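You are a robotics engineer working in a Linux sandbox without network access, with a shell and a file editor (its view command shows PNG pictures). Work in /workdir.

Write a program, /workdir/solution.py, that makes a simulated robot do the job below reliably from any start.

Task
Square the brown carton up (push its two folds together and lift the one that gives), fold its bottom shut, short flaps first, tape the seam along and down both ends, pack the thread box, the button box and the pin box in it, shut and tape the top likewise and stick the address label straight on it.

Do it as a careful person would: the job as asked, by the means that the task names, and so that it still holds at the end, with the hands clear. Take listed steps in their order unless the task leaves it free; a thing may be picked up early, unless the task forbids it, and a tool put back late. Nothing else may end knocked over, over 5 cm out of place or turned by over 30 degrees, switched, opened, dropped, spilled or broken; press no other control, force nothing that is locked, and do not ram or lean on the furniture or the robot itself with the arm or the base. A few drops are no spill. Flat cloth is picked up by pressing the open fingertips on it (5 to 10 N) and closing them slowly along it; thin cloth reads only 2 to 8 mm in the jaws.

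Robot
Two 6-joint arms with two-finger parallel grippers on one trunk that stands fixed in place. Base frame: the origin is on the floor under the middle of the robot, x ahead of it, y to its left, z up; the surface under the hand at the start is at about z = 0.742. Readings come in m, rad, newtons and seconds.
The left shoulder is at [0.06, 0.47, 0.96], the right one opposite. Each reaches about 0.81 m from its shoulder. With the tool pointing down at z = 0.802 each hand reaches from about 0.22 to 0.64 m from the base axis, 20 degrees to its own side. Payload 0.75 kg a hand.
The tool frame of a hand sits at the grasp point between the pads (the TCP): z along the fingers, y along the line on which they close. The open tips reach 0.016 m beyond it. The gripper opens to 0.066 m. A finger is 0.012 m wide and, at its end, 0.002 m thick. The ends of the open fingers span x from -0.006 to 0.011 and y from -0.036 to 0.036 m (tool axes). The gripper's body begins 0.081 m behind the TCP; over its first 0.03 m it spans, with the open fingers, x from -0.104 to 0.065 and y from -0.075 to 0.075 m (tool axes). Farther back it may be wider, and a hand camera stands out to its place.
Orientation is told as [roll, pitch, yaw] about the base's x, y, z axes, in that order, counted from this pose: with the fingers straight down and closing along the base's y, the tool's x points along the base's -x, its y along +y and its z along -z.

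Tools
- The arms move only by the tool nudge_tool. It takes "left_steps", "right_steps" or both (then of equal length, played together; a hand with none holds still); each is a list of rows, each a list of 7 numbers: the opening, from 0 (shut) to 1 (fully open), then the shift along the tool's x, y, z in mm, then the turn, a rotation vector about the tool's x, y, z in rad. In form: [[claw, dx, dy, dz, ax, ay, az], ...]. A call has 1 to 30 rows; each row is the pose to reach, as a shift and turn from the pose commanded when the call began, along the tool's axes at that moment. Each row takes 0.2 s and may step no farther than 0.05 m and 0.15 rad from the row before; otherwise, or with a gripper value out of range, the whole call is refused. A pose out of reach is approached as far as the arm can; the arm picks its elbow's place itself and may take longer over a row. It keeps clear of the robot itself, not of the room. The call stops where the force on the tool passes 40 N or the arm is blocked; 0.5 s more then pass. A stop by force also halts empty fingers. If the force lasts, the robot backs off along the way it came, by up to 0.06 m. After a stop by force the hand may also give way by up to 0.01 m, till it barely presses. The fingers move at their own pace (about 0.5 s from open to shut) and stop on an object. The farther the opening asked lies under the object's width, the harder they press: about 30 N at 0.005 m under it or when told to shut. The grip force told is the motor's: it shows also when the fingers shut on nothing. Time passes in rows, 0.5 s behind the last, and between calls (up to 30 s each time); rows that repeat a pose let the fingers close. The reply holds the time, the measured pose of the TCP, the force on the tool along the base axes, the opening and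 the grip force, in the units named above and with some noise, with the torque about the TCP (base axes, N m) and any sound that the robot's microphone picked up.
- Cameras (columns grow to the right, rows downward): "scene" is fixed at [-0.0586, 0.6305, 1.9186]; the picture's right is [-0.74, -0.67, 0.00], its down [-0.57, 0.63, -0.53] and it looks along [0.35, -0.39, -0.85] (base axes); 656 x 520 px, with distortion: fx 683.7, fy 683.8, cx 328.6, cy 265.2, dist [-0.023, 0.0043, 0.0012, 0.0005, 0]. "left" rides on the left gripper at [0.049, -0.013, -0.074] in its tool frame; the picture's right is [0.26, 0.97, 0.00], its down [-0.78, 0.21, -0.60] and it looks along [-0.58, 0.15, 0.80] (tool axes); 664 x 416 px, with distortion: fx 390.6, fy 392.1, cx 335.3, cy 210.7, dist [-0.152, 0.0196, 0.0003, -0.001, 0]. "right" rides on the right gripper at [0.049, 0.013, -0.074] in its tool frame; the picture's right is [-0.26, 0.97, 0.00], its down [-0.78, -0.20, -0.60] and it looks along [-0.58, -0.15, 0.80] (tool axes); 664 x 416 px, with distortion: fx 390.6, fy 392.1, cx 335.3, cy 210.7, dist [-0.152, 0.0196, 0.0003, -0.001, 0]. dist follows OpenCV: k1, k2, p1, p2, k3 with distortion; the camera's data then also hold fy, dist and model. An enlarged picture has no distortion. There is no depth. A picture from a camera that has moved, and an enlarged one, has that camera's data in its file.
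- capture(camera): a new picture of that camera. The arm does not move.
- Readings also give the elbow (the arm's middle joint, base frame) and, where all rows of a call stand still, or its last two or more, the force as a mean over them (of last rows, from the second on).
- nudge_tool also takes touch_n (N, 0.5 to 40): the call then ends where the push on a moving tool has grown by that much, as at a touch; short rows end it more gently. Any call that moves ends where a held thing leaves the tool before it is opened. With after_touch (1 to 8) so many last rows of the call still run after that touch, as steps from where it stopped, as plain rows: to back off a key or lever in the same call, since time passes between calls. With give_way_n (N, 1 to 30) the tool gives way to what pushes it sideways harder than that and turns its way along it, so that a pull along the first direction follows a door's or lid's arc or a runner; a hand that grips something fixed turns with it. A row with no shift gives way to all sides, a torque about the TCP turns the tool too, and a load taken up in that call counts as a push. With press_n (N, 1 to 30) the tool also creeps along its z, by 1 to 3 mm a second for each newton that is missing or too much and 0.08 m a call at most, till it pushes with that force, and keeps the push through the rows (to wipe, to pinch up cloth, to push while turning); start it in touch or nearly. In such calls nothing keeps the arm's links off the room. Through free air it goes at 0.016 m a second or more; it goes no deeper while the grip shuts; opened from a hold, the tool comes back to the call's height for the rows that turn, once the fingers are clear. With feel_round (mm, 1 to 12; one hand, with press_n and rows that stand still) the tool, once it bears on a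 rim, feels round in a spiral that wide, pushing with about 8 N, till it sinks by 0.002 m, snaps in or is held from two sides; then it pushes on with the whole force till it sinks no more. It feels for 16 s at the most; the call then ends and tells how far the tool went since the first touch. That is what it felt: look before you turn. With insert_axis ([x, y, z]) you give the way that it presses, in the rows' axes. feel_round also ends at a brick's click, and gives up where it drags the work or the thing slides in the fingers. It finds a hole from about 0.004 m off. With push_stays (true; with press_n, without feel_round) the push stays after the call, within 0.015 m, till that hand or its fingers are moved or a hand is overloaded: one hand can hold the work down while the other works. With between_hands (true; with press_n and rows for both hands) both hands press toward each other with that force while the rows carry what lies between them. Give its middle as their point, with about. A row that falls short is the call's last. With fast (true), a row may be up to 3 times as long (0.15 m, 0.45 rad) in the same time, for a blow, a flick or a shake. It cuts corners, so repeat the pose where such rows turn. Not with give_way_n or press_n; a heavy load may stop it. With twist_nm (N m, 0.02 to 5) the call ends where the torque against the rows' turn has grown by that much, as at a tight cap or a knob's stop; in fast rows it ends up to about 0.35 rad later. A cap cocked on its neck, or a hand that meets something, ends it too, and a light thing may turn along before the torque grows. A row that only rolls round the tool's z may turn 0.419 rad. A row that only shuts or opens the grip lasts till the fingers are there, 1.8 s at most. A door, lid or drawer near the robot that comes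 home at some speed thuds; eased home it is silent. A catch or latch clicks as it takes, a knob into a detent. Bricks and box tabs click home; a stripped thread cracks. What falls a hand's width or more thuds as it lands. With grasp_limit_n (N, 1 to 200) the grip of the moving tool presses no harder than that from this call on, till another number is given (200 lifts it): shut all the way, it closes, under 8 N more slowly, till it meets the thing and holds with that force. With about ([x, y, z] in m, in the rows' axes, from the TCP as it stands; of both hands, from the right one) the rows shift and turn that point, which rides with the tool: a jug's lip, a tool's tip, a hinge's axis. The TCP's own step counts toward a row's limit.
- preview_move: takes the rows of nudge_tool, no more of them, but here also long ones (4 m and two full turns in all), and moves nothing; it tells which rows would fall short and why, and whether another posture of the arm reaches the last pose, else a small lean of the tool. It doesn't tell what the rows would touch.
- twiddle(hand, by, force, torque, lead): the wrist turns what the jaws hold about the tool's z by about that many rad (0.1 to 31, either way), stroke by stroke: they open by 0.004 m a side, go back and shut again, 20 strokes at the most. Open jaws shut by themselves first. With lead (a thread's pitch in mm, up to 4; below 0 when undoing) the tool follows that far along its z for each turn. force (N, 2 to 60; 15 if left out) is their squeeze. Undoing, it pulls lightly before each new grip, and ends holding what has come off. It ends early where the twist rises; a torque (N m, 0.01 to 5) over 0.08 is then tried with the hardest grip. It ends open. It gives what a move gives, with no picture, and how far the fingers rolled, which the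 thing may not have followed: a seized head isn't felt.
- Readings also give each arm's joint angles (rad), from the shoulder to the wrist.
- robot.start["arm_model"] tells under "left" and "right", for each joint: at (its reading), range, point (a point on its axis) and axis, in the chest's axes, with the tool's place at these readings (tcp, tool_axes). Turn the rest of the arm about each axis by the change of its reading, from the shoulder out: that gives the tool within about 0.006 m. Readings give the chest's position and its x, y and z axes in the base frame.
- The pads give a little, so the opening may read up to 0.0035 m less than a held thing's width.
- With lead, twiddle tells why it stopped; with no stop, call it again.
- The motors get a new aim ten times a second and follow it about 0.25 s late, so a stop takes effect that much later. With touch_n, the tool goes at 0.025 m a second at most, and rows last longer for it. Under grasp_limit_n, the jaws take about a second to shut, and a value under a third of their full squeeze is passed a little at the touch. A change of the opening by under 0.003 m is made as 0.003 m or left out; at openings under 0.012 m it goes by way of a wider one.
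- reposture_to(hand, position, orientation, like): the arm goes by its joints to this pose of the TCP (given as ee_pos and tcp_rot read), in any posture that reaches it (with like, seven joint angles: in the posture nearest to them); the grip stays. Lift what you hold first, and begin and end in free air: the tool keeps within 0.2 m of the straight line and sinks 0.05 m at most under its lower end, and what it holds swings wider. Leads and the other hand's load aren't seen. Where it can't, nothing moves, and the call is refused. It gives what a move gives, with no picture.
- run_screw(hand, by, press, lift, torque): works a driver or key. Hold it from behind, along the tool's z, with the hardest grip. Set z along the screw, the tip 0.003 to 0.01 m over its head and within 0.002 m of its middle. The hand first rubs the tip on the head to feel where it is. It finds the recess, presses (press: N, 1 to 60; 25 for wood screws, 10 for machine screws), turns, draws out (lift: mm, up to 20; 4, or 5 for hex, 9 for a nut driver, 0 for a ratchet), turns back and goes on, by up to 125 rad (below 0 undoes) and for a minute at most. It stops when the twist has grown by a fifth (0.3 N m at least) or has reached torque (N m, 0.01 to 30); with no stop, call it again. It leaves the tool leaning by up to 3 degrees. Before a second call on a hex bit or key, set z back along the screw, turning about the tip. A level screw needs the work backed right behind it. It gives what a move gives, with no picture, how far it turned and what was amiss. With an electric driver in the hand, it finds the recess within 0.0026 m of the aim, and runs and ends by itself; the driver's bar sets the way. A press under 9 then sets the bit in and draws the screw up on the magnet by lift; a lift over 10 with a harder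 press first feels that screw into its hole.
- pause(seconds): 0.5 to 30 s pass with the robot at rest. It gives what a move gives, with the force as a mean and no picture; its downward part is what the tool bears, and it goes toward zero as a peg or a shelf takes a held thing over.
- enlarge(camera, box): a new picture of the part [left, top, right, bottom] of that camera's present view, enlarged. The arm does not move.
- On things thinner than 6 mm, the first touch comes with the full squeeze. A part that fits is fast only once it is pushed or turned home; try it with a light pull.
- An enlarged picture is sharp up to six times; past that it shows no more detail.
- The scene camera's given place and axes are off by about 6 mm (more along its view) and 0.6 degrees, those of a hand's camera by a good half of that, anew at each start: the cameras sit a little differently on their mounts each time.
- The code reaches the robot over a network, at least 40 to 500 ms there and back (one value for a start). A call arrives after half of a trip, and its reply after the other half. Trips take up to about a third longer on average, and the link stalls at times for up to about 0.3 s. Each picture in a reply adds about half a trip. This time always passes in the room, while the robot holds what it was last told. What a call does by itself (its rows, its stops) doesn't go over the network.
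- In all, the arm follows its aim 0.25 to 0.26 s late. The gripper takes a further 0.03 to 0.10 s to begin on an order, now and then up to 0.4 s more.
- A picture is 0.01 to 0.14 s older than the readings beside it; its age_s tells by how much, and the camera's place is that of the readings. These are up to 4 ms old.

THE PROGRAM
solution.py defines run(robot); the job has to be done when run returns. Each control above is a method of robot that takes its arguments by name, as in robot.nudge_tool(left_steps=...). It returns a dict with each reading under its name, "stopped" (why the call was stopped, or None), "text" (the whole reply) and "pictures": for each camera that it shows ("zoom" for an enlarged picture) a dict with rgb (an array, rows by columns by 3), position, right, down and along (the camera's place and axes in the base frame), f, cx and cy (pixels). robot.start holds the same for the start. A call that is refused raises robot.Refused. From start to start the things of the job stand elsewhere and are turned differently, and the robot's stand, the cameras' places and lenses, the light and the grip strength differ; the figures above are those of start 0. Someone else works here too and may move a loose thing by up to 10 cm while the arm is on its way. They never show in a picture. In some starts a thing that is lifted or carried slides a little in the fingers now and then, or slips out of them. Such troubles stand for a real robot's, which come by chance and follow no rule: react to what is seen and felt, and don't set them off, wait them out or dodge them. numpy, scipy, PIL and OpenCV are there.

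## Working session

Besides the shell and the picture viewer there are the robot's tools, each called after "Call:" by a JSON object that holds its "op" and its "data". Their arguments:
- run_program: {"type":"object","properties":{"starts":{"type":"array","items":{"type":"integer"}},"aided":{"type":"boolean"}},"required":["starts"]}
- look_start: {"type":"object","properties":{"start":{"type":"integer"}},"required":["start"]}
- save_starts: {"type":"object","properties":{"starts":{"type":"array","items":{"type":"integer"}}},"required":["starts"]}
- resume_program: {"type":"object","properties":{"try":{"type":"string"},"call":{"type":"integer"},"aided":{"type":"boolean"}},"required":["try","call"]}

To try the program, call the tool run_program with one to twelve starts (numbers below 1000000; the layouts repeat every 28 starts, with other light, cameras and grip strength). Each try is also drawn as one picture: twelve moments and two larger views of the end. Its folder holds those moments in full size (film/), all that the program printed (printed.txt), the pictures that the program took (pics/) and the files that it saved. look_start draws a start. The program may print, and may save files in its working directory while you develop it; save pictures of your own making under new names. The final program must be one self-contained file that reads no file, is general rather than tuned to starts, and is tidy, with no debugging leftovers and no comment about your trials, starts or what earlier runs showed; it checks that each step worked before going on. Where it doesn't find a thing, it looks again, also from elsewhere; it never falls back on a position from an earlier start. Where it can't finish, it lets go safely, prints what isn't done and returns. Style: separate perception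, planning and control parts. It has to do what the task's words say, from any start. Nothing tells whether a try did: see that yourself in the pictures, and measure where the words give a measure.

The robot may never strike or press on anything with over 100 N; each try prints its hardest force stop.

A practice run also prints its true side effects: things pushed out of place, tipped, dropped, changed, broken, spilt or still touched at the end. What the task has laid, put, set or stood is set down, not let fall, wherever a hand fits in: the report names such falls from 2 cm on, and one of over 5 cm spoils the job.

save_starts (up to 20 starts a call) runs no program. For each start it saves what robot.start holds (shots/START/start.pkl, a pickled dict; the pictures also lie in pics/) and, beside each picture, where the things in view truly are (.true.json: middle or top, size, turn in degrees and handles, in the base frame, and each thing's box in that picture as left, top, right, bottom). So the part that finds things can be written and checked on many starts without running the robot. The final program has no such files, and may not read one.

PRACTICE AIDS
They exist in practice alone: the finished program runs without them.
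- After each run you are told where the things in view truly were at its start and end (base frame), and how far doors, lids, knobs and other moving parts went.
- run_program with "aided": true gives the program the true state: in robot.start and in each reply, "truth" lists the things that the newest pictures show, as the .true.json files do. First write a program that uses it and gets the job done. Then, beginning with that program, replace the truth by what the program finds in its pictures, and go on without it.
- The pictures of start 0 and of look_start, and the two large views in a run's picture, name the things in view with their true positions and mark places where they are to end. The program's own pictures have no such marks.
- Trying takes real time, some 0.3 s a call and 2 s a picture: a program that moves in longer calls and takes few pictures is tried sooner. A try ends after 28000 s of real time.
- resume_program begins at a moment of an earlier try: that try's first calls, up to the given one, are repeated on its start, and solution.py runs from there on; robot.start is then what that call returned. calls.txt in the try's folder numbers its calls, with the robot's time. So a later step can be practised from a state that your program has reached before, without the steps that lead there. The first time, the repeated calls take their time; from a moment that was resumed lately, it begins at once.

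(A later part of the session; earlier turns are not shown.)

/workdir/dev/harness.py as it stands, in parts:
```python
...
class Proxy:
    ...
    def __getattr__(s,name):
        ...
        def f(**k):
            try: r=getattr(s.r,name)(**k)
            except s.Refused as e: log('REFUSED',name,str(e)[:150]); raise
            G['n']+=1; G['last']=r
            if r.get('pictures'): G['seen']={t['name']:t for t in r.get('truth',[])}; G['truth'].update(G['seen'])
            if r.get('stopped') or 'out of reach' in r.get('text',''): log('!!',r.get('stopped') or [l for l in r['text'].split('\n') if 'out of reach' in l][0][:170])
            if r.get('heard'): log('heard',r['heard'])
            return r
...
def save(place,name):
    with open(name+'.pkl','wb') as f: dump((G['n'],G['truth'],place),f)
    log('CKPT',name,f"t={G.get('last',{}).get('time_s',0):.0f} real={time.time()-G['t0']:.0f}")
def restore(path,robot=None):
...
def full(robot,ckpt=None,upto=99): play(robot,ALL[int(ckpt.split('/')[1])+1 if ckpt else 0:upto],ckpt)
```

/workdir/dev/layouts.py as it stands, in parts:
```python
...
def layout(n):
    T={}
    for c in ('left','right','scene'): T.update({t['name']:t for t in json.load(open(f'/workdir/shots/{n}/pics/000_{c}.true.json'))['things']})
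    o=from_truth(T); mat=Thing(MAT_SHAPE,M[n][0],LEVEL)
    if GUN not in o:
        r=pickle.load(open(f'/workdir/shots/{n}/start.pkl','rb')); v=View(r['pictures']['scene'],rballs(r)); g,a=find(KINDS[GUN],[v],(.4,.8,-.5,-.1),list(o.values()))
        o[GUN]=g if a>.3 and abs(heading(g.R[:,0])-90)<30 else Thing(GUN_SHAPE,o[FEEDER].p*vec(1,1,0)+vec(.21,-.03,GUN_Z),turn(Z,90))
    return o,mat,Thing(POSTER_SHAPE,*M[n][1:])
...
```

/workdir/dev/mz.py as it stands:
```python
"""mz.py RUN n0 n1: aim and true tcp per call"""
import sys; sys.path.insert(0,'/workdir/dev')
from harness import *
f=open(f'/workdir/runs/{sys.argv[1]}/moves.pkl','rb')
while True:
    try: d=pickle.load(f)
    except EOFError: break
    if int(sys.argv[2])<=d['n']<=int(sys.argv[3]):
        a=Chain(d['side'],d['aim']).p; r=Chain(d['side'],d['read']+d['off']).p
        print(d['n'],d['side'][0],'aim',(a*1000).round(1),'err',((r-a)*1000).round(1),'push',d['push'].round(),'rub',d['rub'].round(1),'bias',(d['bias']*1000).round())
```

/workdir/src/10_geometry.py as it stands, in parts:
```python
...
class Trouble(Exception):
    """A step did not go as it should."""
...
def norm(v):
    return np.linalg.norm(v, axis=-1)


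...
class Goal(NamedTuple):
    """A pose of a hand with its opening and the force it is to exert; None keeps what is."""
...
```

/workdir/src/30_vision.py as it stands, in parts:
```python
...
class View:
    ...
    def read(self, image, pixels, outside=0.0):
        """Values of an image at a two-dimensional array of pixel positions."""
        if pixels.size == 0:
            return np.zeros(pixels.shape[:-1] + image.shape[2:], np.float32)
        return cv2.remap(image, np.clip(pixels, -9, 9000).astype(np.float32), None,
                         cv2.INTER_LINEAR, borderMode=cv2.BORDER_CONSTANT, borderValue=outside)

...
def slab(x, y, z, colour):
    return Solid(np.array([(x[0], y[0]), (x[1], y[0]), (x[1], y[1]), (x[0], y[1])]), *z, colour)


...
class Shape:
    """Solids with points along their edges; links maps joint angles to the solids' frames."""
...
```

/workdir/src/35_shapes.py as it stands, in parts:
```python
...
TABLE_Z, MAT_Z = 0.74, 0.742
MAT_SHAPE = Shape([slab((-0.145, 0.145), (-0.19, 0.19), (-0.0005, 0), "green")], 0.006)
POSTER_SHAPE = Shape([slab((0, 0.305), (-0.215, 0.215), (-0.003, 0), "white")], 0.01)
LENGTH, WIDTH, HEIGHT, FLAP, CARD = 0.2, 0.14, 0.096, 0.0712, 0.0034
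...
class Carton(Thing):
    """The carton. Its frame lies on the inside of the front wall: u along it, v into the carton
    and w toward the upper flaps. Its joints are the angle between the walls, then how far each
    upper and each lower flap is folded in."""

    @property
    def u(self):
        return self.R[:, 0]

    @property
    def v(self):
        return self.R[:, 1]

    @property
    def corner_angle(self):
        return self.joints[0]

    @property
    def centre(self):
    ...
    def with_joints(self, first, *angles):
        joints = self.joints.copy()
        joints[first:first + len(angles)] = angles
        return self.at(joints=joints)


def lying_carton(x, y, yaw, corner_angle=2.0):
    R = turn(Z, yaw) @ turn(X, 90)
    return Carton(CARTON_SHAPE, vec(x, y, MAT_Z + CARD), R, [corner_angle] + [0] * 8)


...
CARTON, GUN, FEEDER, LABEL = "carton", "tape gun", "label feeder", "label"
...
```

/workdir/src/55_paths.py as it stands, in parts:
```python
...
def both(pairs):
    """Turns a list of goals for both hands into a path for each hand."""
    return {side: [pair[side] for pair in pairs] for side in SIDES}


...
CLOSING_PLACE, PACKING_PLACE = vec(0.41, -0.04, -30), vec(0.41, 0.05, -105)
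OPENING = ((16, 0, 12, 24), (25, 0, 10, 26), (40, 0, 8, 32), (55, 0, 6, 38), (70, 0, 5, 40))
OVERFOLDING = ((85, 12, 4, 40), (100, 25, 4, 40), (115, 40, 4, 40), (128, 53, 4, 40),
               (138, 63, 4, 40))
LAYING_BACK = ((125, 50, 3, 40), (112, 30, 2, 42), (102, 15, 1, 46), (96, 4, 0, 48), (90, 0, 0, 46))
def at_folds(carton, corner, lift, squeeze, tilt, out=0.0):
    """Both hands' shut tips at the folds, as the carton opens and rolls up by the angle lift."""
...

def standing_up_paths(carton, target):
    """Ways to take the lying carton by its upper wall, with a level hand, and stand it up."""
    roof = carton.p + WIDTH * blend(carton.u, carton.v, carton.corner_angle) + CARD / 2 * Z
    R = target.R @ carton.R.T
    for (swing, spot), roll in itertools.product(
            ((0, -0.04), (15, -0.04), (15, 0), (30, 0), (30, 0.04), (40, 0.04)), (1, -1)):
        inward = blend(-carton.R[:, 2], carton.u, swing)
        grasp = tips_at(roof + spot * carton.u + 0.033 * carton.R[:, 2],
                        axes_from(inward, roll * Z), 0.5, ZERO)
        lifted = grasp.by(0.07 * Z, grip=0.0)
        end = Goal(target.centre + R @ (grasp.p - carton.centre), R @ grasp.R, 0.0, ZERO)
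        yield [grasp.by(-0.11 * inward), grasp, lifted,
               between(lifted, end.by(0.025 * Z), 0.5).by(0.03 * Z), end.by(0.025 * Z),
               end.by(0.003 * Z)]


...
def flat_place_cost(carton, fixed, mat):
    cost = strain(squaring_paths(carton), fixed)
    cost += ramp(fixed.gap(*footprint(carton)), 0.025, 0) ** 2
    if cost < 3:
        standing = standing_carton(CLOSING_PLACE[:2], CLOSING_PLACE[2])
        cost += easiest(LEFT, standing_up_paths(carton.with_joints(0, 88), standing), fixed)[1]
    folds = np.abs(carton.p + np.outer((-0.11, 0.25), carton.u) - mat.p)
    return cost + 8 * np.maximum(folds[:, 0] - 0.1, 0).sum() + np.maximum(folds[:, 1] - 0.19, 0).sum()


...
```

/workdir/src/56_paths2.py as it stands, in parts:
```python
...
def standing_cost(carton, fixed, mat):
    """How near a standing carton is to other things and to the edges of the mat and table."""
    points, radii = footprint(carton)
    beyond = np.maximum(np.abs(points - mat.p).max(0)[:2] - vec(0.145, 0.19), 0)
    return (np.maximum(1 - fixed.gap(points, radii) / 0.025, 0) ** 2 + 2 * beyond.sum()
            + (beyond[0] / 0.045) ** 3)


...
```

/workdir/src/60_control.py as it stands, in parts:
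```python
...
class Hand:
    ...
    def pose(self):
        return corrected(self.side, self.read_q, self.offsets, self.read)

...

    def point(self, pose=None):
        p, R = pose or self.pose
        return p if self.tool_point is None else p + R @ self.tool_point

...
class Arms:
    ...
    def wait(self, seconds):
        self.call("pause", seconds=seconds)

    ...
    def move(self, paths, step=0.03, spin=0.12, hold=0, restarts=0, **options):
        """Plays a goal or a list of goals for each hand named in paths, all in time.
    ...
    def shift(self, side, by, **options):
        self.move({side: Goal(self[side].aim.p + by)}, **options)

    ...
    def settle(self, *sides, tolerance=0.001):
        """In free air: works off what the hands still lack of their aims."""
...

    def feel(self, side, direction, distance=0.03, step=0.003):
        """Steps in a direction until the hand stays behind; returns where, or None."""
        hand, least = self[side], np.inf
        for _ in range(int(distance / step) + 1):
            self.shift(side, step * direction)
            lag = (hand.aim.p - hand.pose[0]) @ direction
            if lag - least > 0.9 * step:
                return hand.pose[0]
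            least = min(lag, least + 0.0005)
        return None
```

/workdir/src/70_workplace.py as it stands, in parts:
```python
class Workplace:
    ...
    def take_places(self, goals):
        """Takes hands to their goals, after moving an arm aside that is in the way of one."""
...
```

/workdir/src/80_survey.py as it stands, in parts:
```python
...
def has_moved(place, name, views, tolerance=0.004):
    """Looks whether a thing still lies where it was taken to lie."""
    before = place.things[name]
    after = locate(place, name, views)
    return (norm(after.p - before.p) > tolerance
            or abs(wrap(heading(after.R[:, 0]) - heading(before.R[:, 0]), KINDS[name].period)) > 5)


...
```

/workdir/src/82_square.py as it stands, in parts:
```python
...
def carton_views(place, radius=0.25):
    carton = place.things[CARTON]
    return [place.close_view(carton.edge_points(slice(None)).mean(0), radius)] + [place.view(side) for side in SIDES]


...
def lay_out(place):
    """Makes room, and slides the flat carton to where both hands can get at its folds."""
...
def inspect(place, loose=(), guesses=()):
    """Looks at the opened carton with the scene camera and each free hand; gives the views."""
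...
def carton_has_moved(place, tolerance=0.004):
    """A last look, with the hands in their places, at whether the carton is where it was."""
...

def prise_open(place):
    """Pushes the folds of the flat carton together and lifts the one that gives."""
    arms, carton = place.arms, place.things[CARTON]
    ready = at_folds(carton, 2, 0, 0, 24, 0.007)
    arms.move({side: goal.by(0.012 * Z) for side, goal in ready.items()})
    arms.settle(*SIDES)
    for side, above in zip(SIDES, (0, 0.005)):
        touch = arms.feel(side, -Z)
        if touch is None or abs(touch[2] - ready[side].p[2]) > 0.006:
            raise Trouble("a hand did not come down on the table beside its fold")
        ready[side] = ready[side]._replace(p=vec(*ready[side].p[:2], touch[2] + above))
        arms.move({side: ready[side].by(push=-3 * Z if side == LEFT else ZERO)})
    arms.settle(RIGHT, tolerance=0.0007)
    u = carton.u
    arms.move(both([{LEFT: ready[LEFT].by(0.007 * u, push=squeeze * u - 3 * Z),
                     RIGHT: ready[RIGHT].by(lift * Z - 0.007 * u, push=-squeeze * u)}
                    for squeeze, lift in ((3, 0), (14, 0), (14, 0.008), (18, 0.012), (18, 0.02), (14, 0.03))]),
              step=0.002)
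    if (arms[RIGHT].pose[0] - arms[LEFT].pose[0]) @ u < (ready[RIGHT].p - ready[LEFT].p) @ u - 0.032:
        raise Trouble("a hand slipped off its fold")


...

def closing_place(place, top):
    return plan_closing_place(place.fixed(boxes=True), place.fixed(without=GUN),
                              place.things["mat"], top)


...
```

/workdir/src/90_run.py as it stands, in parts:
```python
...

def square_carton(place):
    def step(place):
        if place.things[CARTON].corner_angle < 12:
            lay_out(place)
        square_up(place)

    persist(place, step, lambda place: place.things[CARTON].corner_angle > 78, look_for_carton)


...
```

Call:
{"op": "resume_program", "data": {"try": "074_start15", "call": 68, "aided": true}}

```text
start 15: the program ran to its end; ended at 392 s after 250 calls; force stops 0; side effects: none; picture: runs/075_start15/film.png
truly, at the start (base frame, m): brown carton middle [0.463, 0.07, 0.744], turned -90.0 degrees; thread box middle [0.415, 0.301, 0.757], turned -29.0 degrees; brown carton inside top [0.421, 0.07, 0.815], turned -90.0 degrees; button box middle [0.637, 0.262, 0.756], turned -46.0 degrees; pin box middle [0.379, 0.451, 0.753], turned -121.0 degrees; address label middle [0.354, -0.325, 0.815], turned -98.0 degrees; brown carton back bottom flap middle [0.378, -0.07, 0.753], turned to 0.0 degrees (shut 90.0, open 0.0); brown carton left bottom flap middle [0.383, 0.1, 0.75], turned to 0.0 degrees (shut 90.0, open 0.0); brown carton front bottom flap middle [0.379, 0.07, 0.744], turned to 0.0 degrees (shut 90.0, open 0.0); brown carton back wall middle [0.462, -0.07, 0.753], turned to 178.0 degrees (shut 90.0, open 0.0); brown carton left wall middle [0.463, 0.1, 0.75], turned to 2.0 degrees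 (shut 90.0, open 0.0); brown carton left top flap middle [0.543, 0.099, 0.75], turned to 0.0 degrees (shut 90.0, open 0.0); brown carton back top flap middle [0.546, -0.071, 0.753], turned to 0.0 degrees (shut 90.0, open 0.0); brown carton front top flap middle [0.547, 0.069, 0.744], turned to 0.0 degrees (shut 90.0, open 0.0); label feeder middle [0.386, -0.329, 0.777], turned -98.0 degrees
truly, at the end (base frame, m): brown carton middle [0.52, 0.106, 0.744], turned -95.0 degrees; thread box middle [0.415, 0.301, 0.757], turned -29.0 degrees; brown carton inside top [0.478, 0.11, 0.815], turned -95.0 degrees; button box middle [0.637, 0.262, 0.756], turned -46.0 degrees; pin box middle [0.379, 0.451, 0.753], turned -121.0 degrees; address label middle [0.354, -0.325, 0.815], turned -98.0 degrees; brown carton left wall middle [0.523, 0.136, 0.75], turned to 2.0 degrees (shut 90.0, open 0.0); brown carton right wall middle [0.505, -0.063, 0.746], turned to 2.0 degrees (shut 90.0, open 0.0); brown carton left bottom flap middle [0.443, 0.144, 0.75], turned to 0.0 degrees (shut 90.0, open 0.0); brown carton left top flap middle [0.602, 0.129, 0.75], turned to 0.0 degrees (shut 90.0, open 0.0); brown carton back wall middle [0.508, -0.033, 0.753], turned to 178.0 degrees (shut 90.0, open 0.0); brown carton back top flap middle [0.591, -0.04, 0.753], turned to 0.0 degrees (shut 90.0, open 0.0); brown carton front bottom flap middle [0.437, 0.114, 0.744], turned to 0.1 degrees (shut 90.0, open 0.0); brown carton front top flap middle [0.604, 0.099, 0.744], turned to 0.0 degrees (shut 90.0, open 0.0); brown carton back bottom flap middle [0.424, -0.025, 0.752], turned to 0.1 degrees (shut 90.0, open 0.0); label feeder middle [0.386, -0.329, 0.777], turned -98.0 degrees
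truly, parts that move: brown carton back bottom flap turns from 90 (shut) to 0 (open) degrees: 0 at the start, 0 to 0.1 on the way, 0.1 at the end; brown carton left bottom flap turns from 90 (shut) to 0 (open) degrees: 0 at the start, 0 to 0 on the way, 0 at the end; brown carton front bottom flap turns from 90 (shut) to 0 (open) degrees: 0 at the start, 0 to 0.1 on the way, 0.1 at the end; brown carton back wall turns from 90 (shut) to 0 (open) degrees: 178 at the start, 167.6 to 178 on the way, 178 at the end; brown carton left wall turns from 90 (shut) to 0 (open) degrees: 2 at the start, 2 to 12.4 on the way, 2 at the end; brown carton left top flap turns from 90 (shut) to 0 (open) degrees: 0 at the start, 0 to 0 on the way, 0 at the end; brown carton back top flap turns from 90 (shut) to 0 (open) degrees: 0 at the start, 0 to 0 on the way, 0 at the end; brown carton front top flap turns from 90 (shut) to 0 (open) degrees: 0 at the start, 0 to 0 on the way, 0 at the end
```

```bash
cd /workdir; dev/L 1 'recognise' 90
```

```text
== 075_start15
[68] lay out [0.467 0.07  0.745] -90.08570745515729 [0.54  0.12  0.745] -100.0 [np.float64(2.6172970376502307), np.float64(0.07644224447713532)]
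[83] lay out [0.54  0.116 0.745] -99.30521307522564 [0.54  0.12  0.745] -100.0 [np.float64(0.0725672125056945), np.float64(0.07644224447713532)]
[96] touch left [ 2.2  1.  -0.3]
[101] touch right [ 0.2 -2.5  0.9]
[104] TRIAL 0 0.0067 ([2.0], 0) [np.float64(-1.8), np.float64(6.7)]
[106]    4 0 ([2.0], 0) [np.float64(-1.7), np.float64(7.7)] [np.float64(-5.0), np.float64(7.0)]
[108]    8 0.002 ([2.0], 1) [np.float64(-1.7), np.float64(12.2)] [np.float64(-9.0), np.float64(0.0)]
[110]    11 0.005 ([2.0], 1) [np.float64(-1.6), np.float64(13.3)] [np.float64(-13.0), np.float64(5.0)]
[112]    14 0.008 ([2.0], 2) [np.float64(-1.6), np.float64(16.8)] [np.float64(-15.0), np.float64(6.0)]
[114]    14 0.014 ([2.0], 3) [np.float64(-1.6), np.float64(23.1)] [np.float64(-16.0), np.float64(10.0)]
[116]    16 0.018 ([12.4], 0) [np.float64(-1.5), np.float64(30.8)] [np.float64(-17.0), np.float64(5.0)]
[119] released ([2.0], 0)
[134] touch left [ 0.8 -0.4 -2.2]
[140] touch right [1.6 1.3 0.8]
[144] TRIAL 0 0.004 ([2.0], 0) [np.float64(0.5), np.float64(3.6)]
[146]    4 0 ([2.0], 0) [np.float64(0.3), np.float64(4.2)] [np.float64(-5.0), np.float64(10.0)]
[148]    8 0.002 ([2.0], 0) [np.float64(0.4), np.float64(5.2)] [np.float64(-9.0), np.float64(1.0)]
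[150]    11 0.005 ([2.0], 1) [np.float64(0.9), np.float64(9.5)] [np.float64(-11.0), np.float64(2.0)]
[152]    14 0.008 ([2.0], 1) [np.float64(1.0), np.float64(13.6)] [np.float64(-15.0), np.float64(8.0)]
[154]    14 0.014 ([2.0], 2) [np.float64(0.9), np.float64(20.0)] [np.float64(-14.0), np.float64(3.0)]
[156]    16 0.018 ([2.0], 3) [np.float64(1.2), np.float64(23.7)] [np.float64(-16.0), np.float64(9.0)]
[159] released ([2.0], 0)
[173] touch left [ 2.7 -0.1 -1.9]
[179] touch right [0.8 1.2 0.7]
[184] TRIAL 0 0.009 ([2.0], 0) [np.float64(0.1), np.float64(9.2)]
[186]    4 0 ([2.0], 0) [np.float64(-0.1), np.float64(10.0)] [np.float64(-4.0), np.float64(2.0)]
[188]    8 0.002 ([2.0], 0) [np.float64(0.0), np.float64(17.4)] [np.float64(0.0), np.float64(-3.0)]
[190]    11 0.005 ([2.0], 1) [np.float64(1.1), np.float64(22.4)] [np.float64(-1.0), np.float64(-2.0)]
[192]    14 0.008 ([2.0], 1) [np.float64(1.1), np.float64(28.7)] [np.float64(-3.0), np.float64(-4.0)]
[194]    14 0.014 ([2.0], 1) [np.float64(1.1), np.float64(31.8)] [np.float64(-3.0), np.float64(-1.0)]
[196]    16 0.018 ([2.0], 1) [np.float64(1.7), np.float64(37.6)] [np.float64(-6.0), np.float64(-3.0)]
[199] released ([2.0], 0)
[214] touch left [ 1.8 -0.6 -2. ]
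[219] touch right [-1.4 -0.   0.9]
[228] TRIAL 0.002 0.0067 ([2.0], 0) [np.float64(2.1), np.float64(6.7)]
[230]    4 0 ([2.0], 0) [np.float64(3.4), np.float64(7.2)] [np.float64(-4.0), np.float64(3.0)]
[232]    8 0.002 ([2.9], 0) [np.float64(4.8), np.float64(9.6)] [np.float64(-7.0), np.float64(5.0)]
[234]    11 0.005 ([4.3], 0) [np.float64(5.3), np.float64(12.7)] [np.float64(-11.0), np.float64(11.0)]
[236]    14 0.008 ([6.9], 0) [np.float64(5.3), np.float64(18.5)] [np.float64(-16.0), np.float64(7.0)]
[239] released ([2.0], 0)
[254] touch left [ 1.  -1.6 -1.9]
[260] touch right [2.  1.4 1.1]
[265] TRIAL 0 0.0055 ([2.0], 1) [np.float64(0.6), np.float64(6.0)]
[267]    4 0 ([2.0], 0) [np.float64(0.1), np.float64(6.1)] [np.float64(-1.0), np.float64(7.0)]
[269]    8 0.002 ([2.0], 0) [np.float64(0.1), np.float64(7.3)] [np.float64(-8.0), np.float64(6.0)]
[271]    11 0.005 ([2.0], 1) [np.float64(0.3), np.float64(12.9)] [np.float64(-11.0), np.float64(4.0)]
[273]    14 0.008 ([5.8], 0) [np.float64(0.4), np.float64(14.8)] [np.float64(-15.0), np.float64(12.0)]
[276] released ([2.0], 0)
[291] touch left [-0.5 -0.9 -2. ]
[296] touch right [-2.1 -0.4  0.9]
[303] TRIAL 0 0.008 ([2.0], 0) [np.float64(0.5), np.float64(8.3)]
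[305]    4 0 ([2.0], 0) [np.float64(0.2), np.float64(9.5)] [np.float64(-1.0), np.float64(7.0)]
[307]    8 0.002 ([2.0], 0) [np.float64(0.5), np.float64(13.5)] [np.float64(-8.0), np.float64(-2.0)]
[309]    11 0.005 ([2.0], 1) [np.float64(0.7), np.float64(14.1)] [np.float64(-11.0), np.float64(10.0)]
[311]    14 0.008 ([2.0], 1) [np.float64(1.0), np.float64(16.6)] [np.float64(-15.0), np.float64(13.0)]
[313]    14 0.014 ([2.0], 2) [np.float64(1.6), np.float64(24.0)] [np.float64(-14.0), np.float64(8.0)]
[315]    16 0.018 ([2.0], 3) [np.float64(1.9), np.float64(27.5)] [np.float64(-16.0), np.float64(12.0)]
[318] released ([2.0], 0)
[318] CKPT exp t=0 real=345
```

```bash
cd /workdir
python3 - <<'E'
s=open('src/82_square.py').read()
a=s.index('def prise_open'); b=s.index('def closing_place')
s=s[:a]+'''def feel_for_folds(place, rises):
    """Sets the shut tips against the folds of the flat carton, so high above the mat."""
    arms, carton = place.arms, place.things[CARTON]
    spots = {side: beside_fold(side, carton, place.things["mat"]) for side in SIDES}
    arms.move({side: goal.by(0.011 * Z) for side, (goal, _) in spots.items()})
    arms.settle(*SIDES)
    folds, heights = at_folds(carton, 2, 0, 0, 24, -0.002), {}
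    for side, (goal, ground) in spots.items():
        touch = arms.feel(side, -Z)
        if touch is None or abs(touch[2] - goal.p[2]) > 0.006:
            raise Trouble("a hand did not come down on the table beside its fold")
        heights[side] = touch[2] + MAT_Z - ground + rises[side]
        arms.move({side: Goal(vec(*goal.p[:2], heights[side] + 0.002))})
    arms.move({side: Goal(vec(*folds[side].p[:2], heights[side])) for side in SIDES}, step=0.003)
    for side in SIDES:
        arms.level(side, heights[side])


def prise_open(place, rises):
    """Pushes the folds of the flat carton together and lifts the one that gives."""
    arms, carton = place.arms, place.things[CARTON]
    feel_for_folds(place, rises)
    left, right, u = arms[LEFT].aim, arms[RIGHT].aim, carton.u
    stages = [{LEFT: left.by(push=squeeze * u), RIGHT: right.by(lift * Z, push=-squeeze * u)}
              for squeeze, lift in PRISING]
    arms.move(both(stages[:1]), hold=1)
    span = norm(arms[RIGHT].tips - arms[LEFT].tips)
    arms.move(both(stages[1:]), step=0.002)
    arms.move(both([at_folds(carton, *stage) for stage in OPENING[:2]]), step=0.006, hold=1)
    closer = span - norm(arms[RIGHT].tips - arms[LEFT].tips)
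    print("prise", round(span, 4), round(closer, 4))
    if not 0.005 < closer < 0.03 or abs(span - LENGTH - WIDTH) > 0.012:
        arms.move(both([stages[0], {LEFT: left, RIGHT: right}]), step=0.006)
        raise Trouble("the fold did not give")


def square_up(place, rises):
    """Opens the carton past square, so that it springs back to square."""
    arms, carton = place.arms, place.things[CARTON]
    flat = carton.corner_angle < 12
    stages = [stage for stage in OPENING[2 * flat:] + OVERFOLDING if stage[0] > carton.corner_angle]
    tilt = 24 if flat else stages[0][3]
    ready = at_folds(carton, carton.corner_angle, 0, 0, tilt, 0.007 if flat else 0.02)
    place.take_places({side: goal.by(0.05 * Z) for side, goal in ready.items()})
    if has_moved(place, CARTON, carton_views(place)) if flat else carton_has_moved(place):
        return
    if flat:
        prise_open(place, rises)
    else:
        arms.move(both([ready, at_folds(carton, carton.corner_angle, 0, 3, tilt)]), step=0.008)
    arms.move(both([at_folds(carton, *stage) for stage in stages]), step=0.008)
    arms.wait(10)
    arms.move(both([at_folds(carton, *stage) for stage in LAYING_BACK]), step=0.008)
    away = at_folds(carton, 85, 0, 0, 44, 0.035)
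    arms.move({side: [goal.by(0.01 * Z), goal.by(0.06 * Z)] for side, goal in away.items()}, step=0.015)
    place.things[CARTON] = carton.with_joints(0, 88)
    inspect(place, loose=(0,))


'''+s[b:]
open('src/82_square.py','w').write(s)

s=open('src/55_paths.py').read()
s=s.replace('''OPENING = ((16, 0, 12, 24), (25, 0, 10, 26),''','''TIP_RISES = ((0.0015, 0.006), (0.0025, 0.007), (0.0005, 0.005))
PRISING = ((5, 0), (9, 0.003), (12, 0.007), (14, 0.012), (14, 0.02), (13, 0.03))
OPENING = ((16, 0, 12, 24), (30, 0, 10, 28),''')
s=s.replace('''def standing_up_paths(''','''def beside_fold(side, carton, mat):
    """Where a hand's tips stand on the mat or the table, well off its edge; and the height there."""
    for out in (0.007, 0.019):
        goal = at_folds(carton, 2, 0, 0, 24, out)[side]
        tips = goal.p + TIP * goal.R[:, 2]
        beyond = (np.abs((tips - mat.p) @ mat.R)[:2] - MAT_HALF).max()
        if abs(beyond) > 0.006:
            break
    ground = MAT_Z if beyond < 0 else TABLE_Z
    return goal.by((ground - tips[2]) * Z), ground


def standing_up_paths(''')
s=s.replace('''    return cost + 8 * np.maximum(folds[:, 0] - 0.1, 0).sum() + np.maximum(folds[:, 1] - 0.19, 0).sum()''','''    lever = max(abs((carton.p - SHOULDER[side]) @ carton.R[:, 2]) for side in SIDES)
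    return (cost + 8 * np.maximum(folds[:, 0] - 0.1, 0).sum() + np.maximum(folds[:, 1] - 0.19, 0).sum()
            + 10 * max(lever - 0.5, 0))''')
open('src/55_paths.py','w').write(s)

s=open('src/35_shapes.py').read()
s=s.replace('''MAT_SHAPE = Shape([slab((-0.145, 0.145), (-0.19, 0.19), (-0.0005, 0), "green")], 0.006)''','''MAT_HALF = vec(0.145, 0.19)
MAT_SHAPE = Shape([slab(*np.outer(MAT_HALF, (-1, 1)), (-0.0005, 0), "green")], 0.006)''')
open('src/35_shapes.py','w').write(s)
s=open('src/56_paths2.py').read()
s=s.replace("- vec(0.145, 0.19), 0)","- MAT_HALF, 0)")
open('src/56_paths2.py','w').write(s)

s=open('src/60_control.py').read()
s=s.replace('''    def point(self, pose=None):''','''    @property
    def tips(self):
        p, R = self.pose
        return p + TIP * R[:, 2]

    def point(self, pose=None):''')
s=s.replace('''    def feel(self, side''','''    def level(self, side, height):
        """Works a hand to a height in small steps."""
        for _ in range(6):
            lack = height - self[side].pose[0][2]
            if abs(lack) > 0.0005:
                self.shift(side, np.clip(0.7 * lack, -0.002, 0.002) * Z)

    def feel(self, side''')
open('src/60_control.py','w').write(s)

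s=open('src/90_run.py').read()
s=s.replace('''def square_carton(place):
    def step(place):
        if place.things[CARTON].corner_angle < 12:
            lay_out(place)
        square_up(place)
''','''def square_carton(place):
    rises = itertools.cycle(TIP_RISES)

    def step(place):
        if place.things[CARTON].corner_angle < 12:
            lay_out(place)
        square_up(place, dict(zip(SIDES, next(rises))))
''')
open('src/90_run.py','w').write(s)
E
cat > solution.py <<'E'
import sys; sys.path.insert(0,'/workdir/dev')
from harness import *
def run(robot): full(robot)
E
python3 - <<'E'
s=open('/workdir/dev/harness.py').read()
s=s.replace('''real={time.time()-G['t0']:.0f}")''','''real={time.time()-G['t0']:.0f} cpu={time.process_time():.0f}")''')
s=s.replace("G['n']+=1; G['last']=r","G['n']+=1\n            if 'time_s' in r: G['last']=r")
open('/workdir/dev/harness.py','w').write(s)
E
python3 -c "
import sys; sys.path.insert(0,'/workdir/dev')
from harness import *
import layouts
o,mat,po=layouts.layout(15); print([beside_fold(s,lying_carton(.54,.116,-99),mat) for s in SIDES])"; du -sh runs; df -h /workdir | tail -1
```

```text
[(Goal(p=array([0.5588, 0.2348, 0.7523]), R=array([[-0.9877,  0.1198, -0.1006],
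       [ 0.1564,  0.7566, -0.6349],
       [-0.    , -0.6428, -0.766 ]]), grip=0.0, push=array([-0., -0.,  0.])), 0.74), (Goal(p=array([ 0.4999, -0.1373,  0.7566]), R=array([[-0.9877,  0.1429,  0.0636],
       [ 0.1564,  0.9023,  0.4017],
       [-0.    ,  0.4067, -0.9135]]), grip=0.0, push=array([ 0.,  0., -0.])), 0.742)]
1.4G	runs
/dev/vda        252G  3.0G   79G   4% /
```

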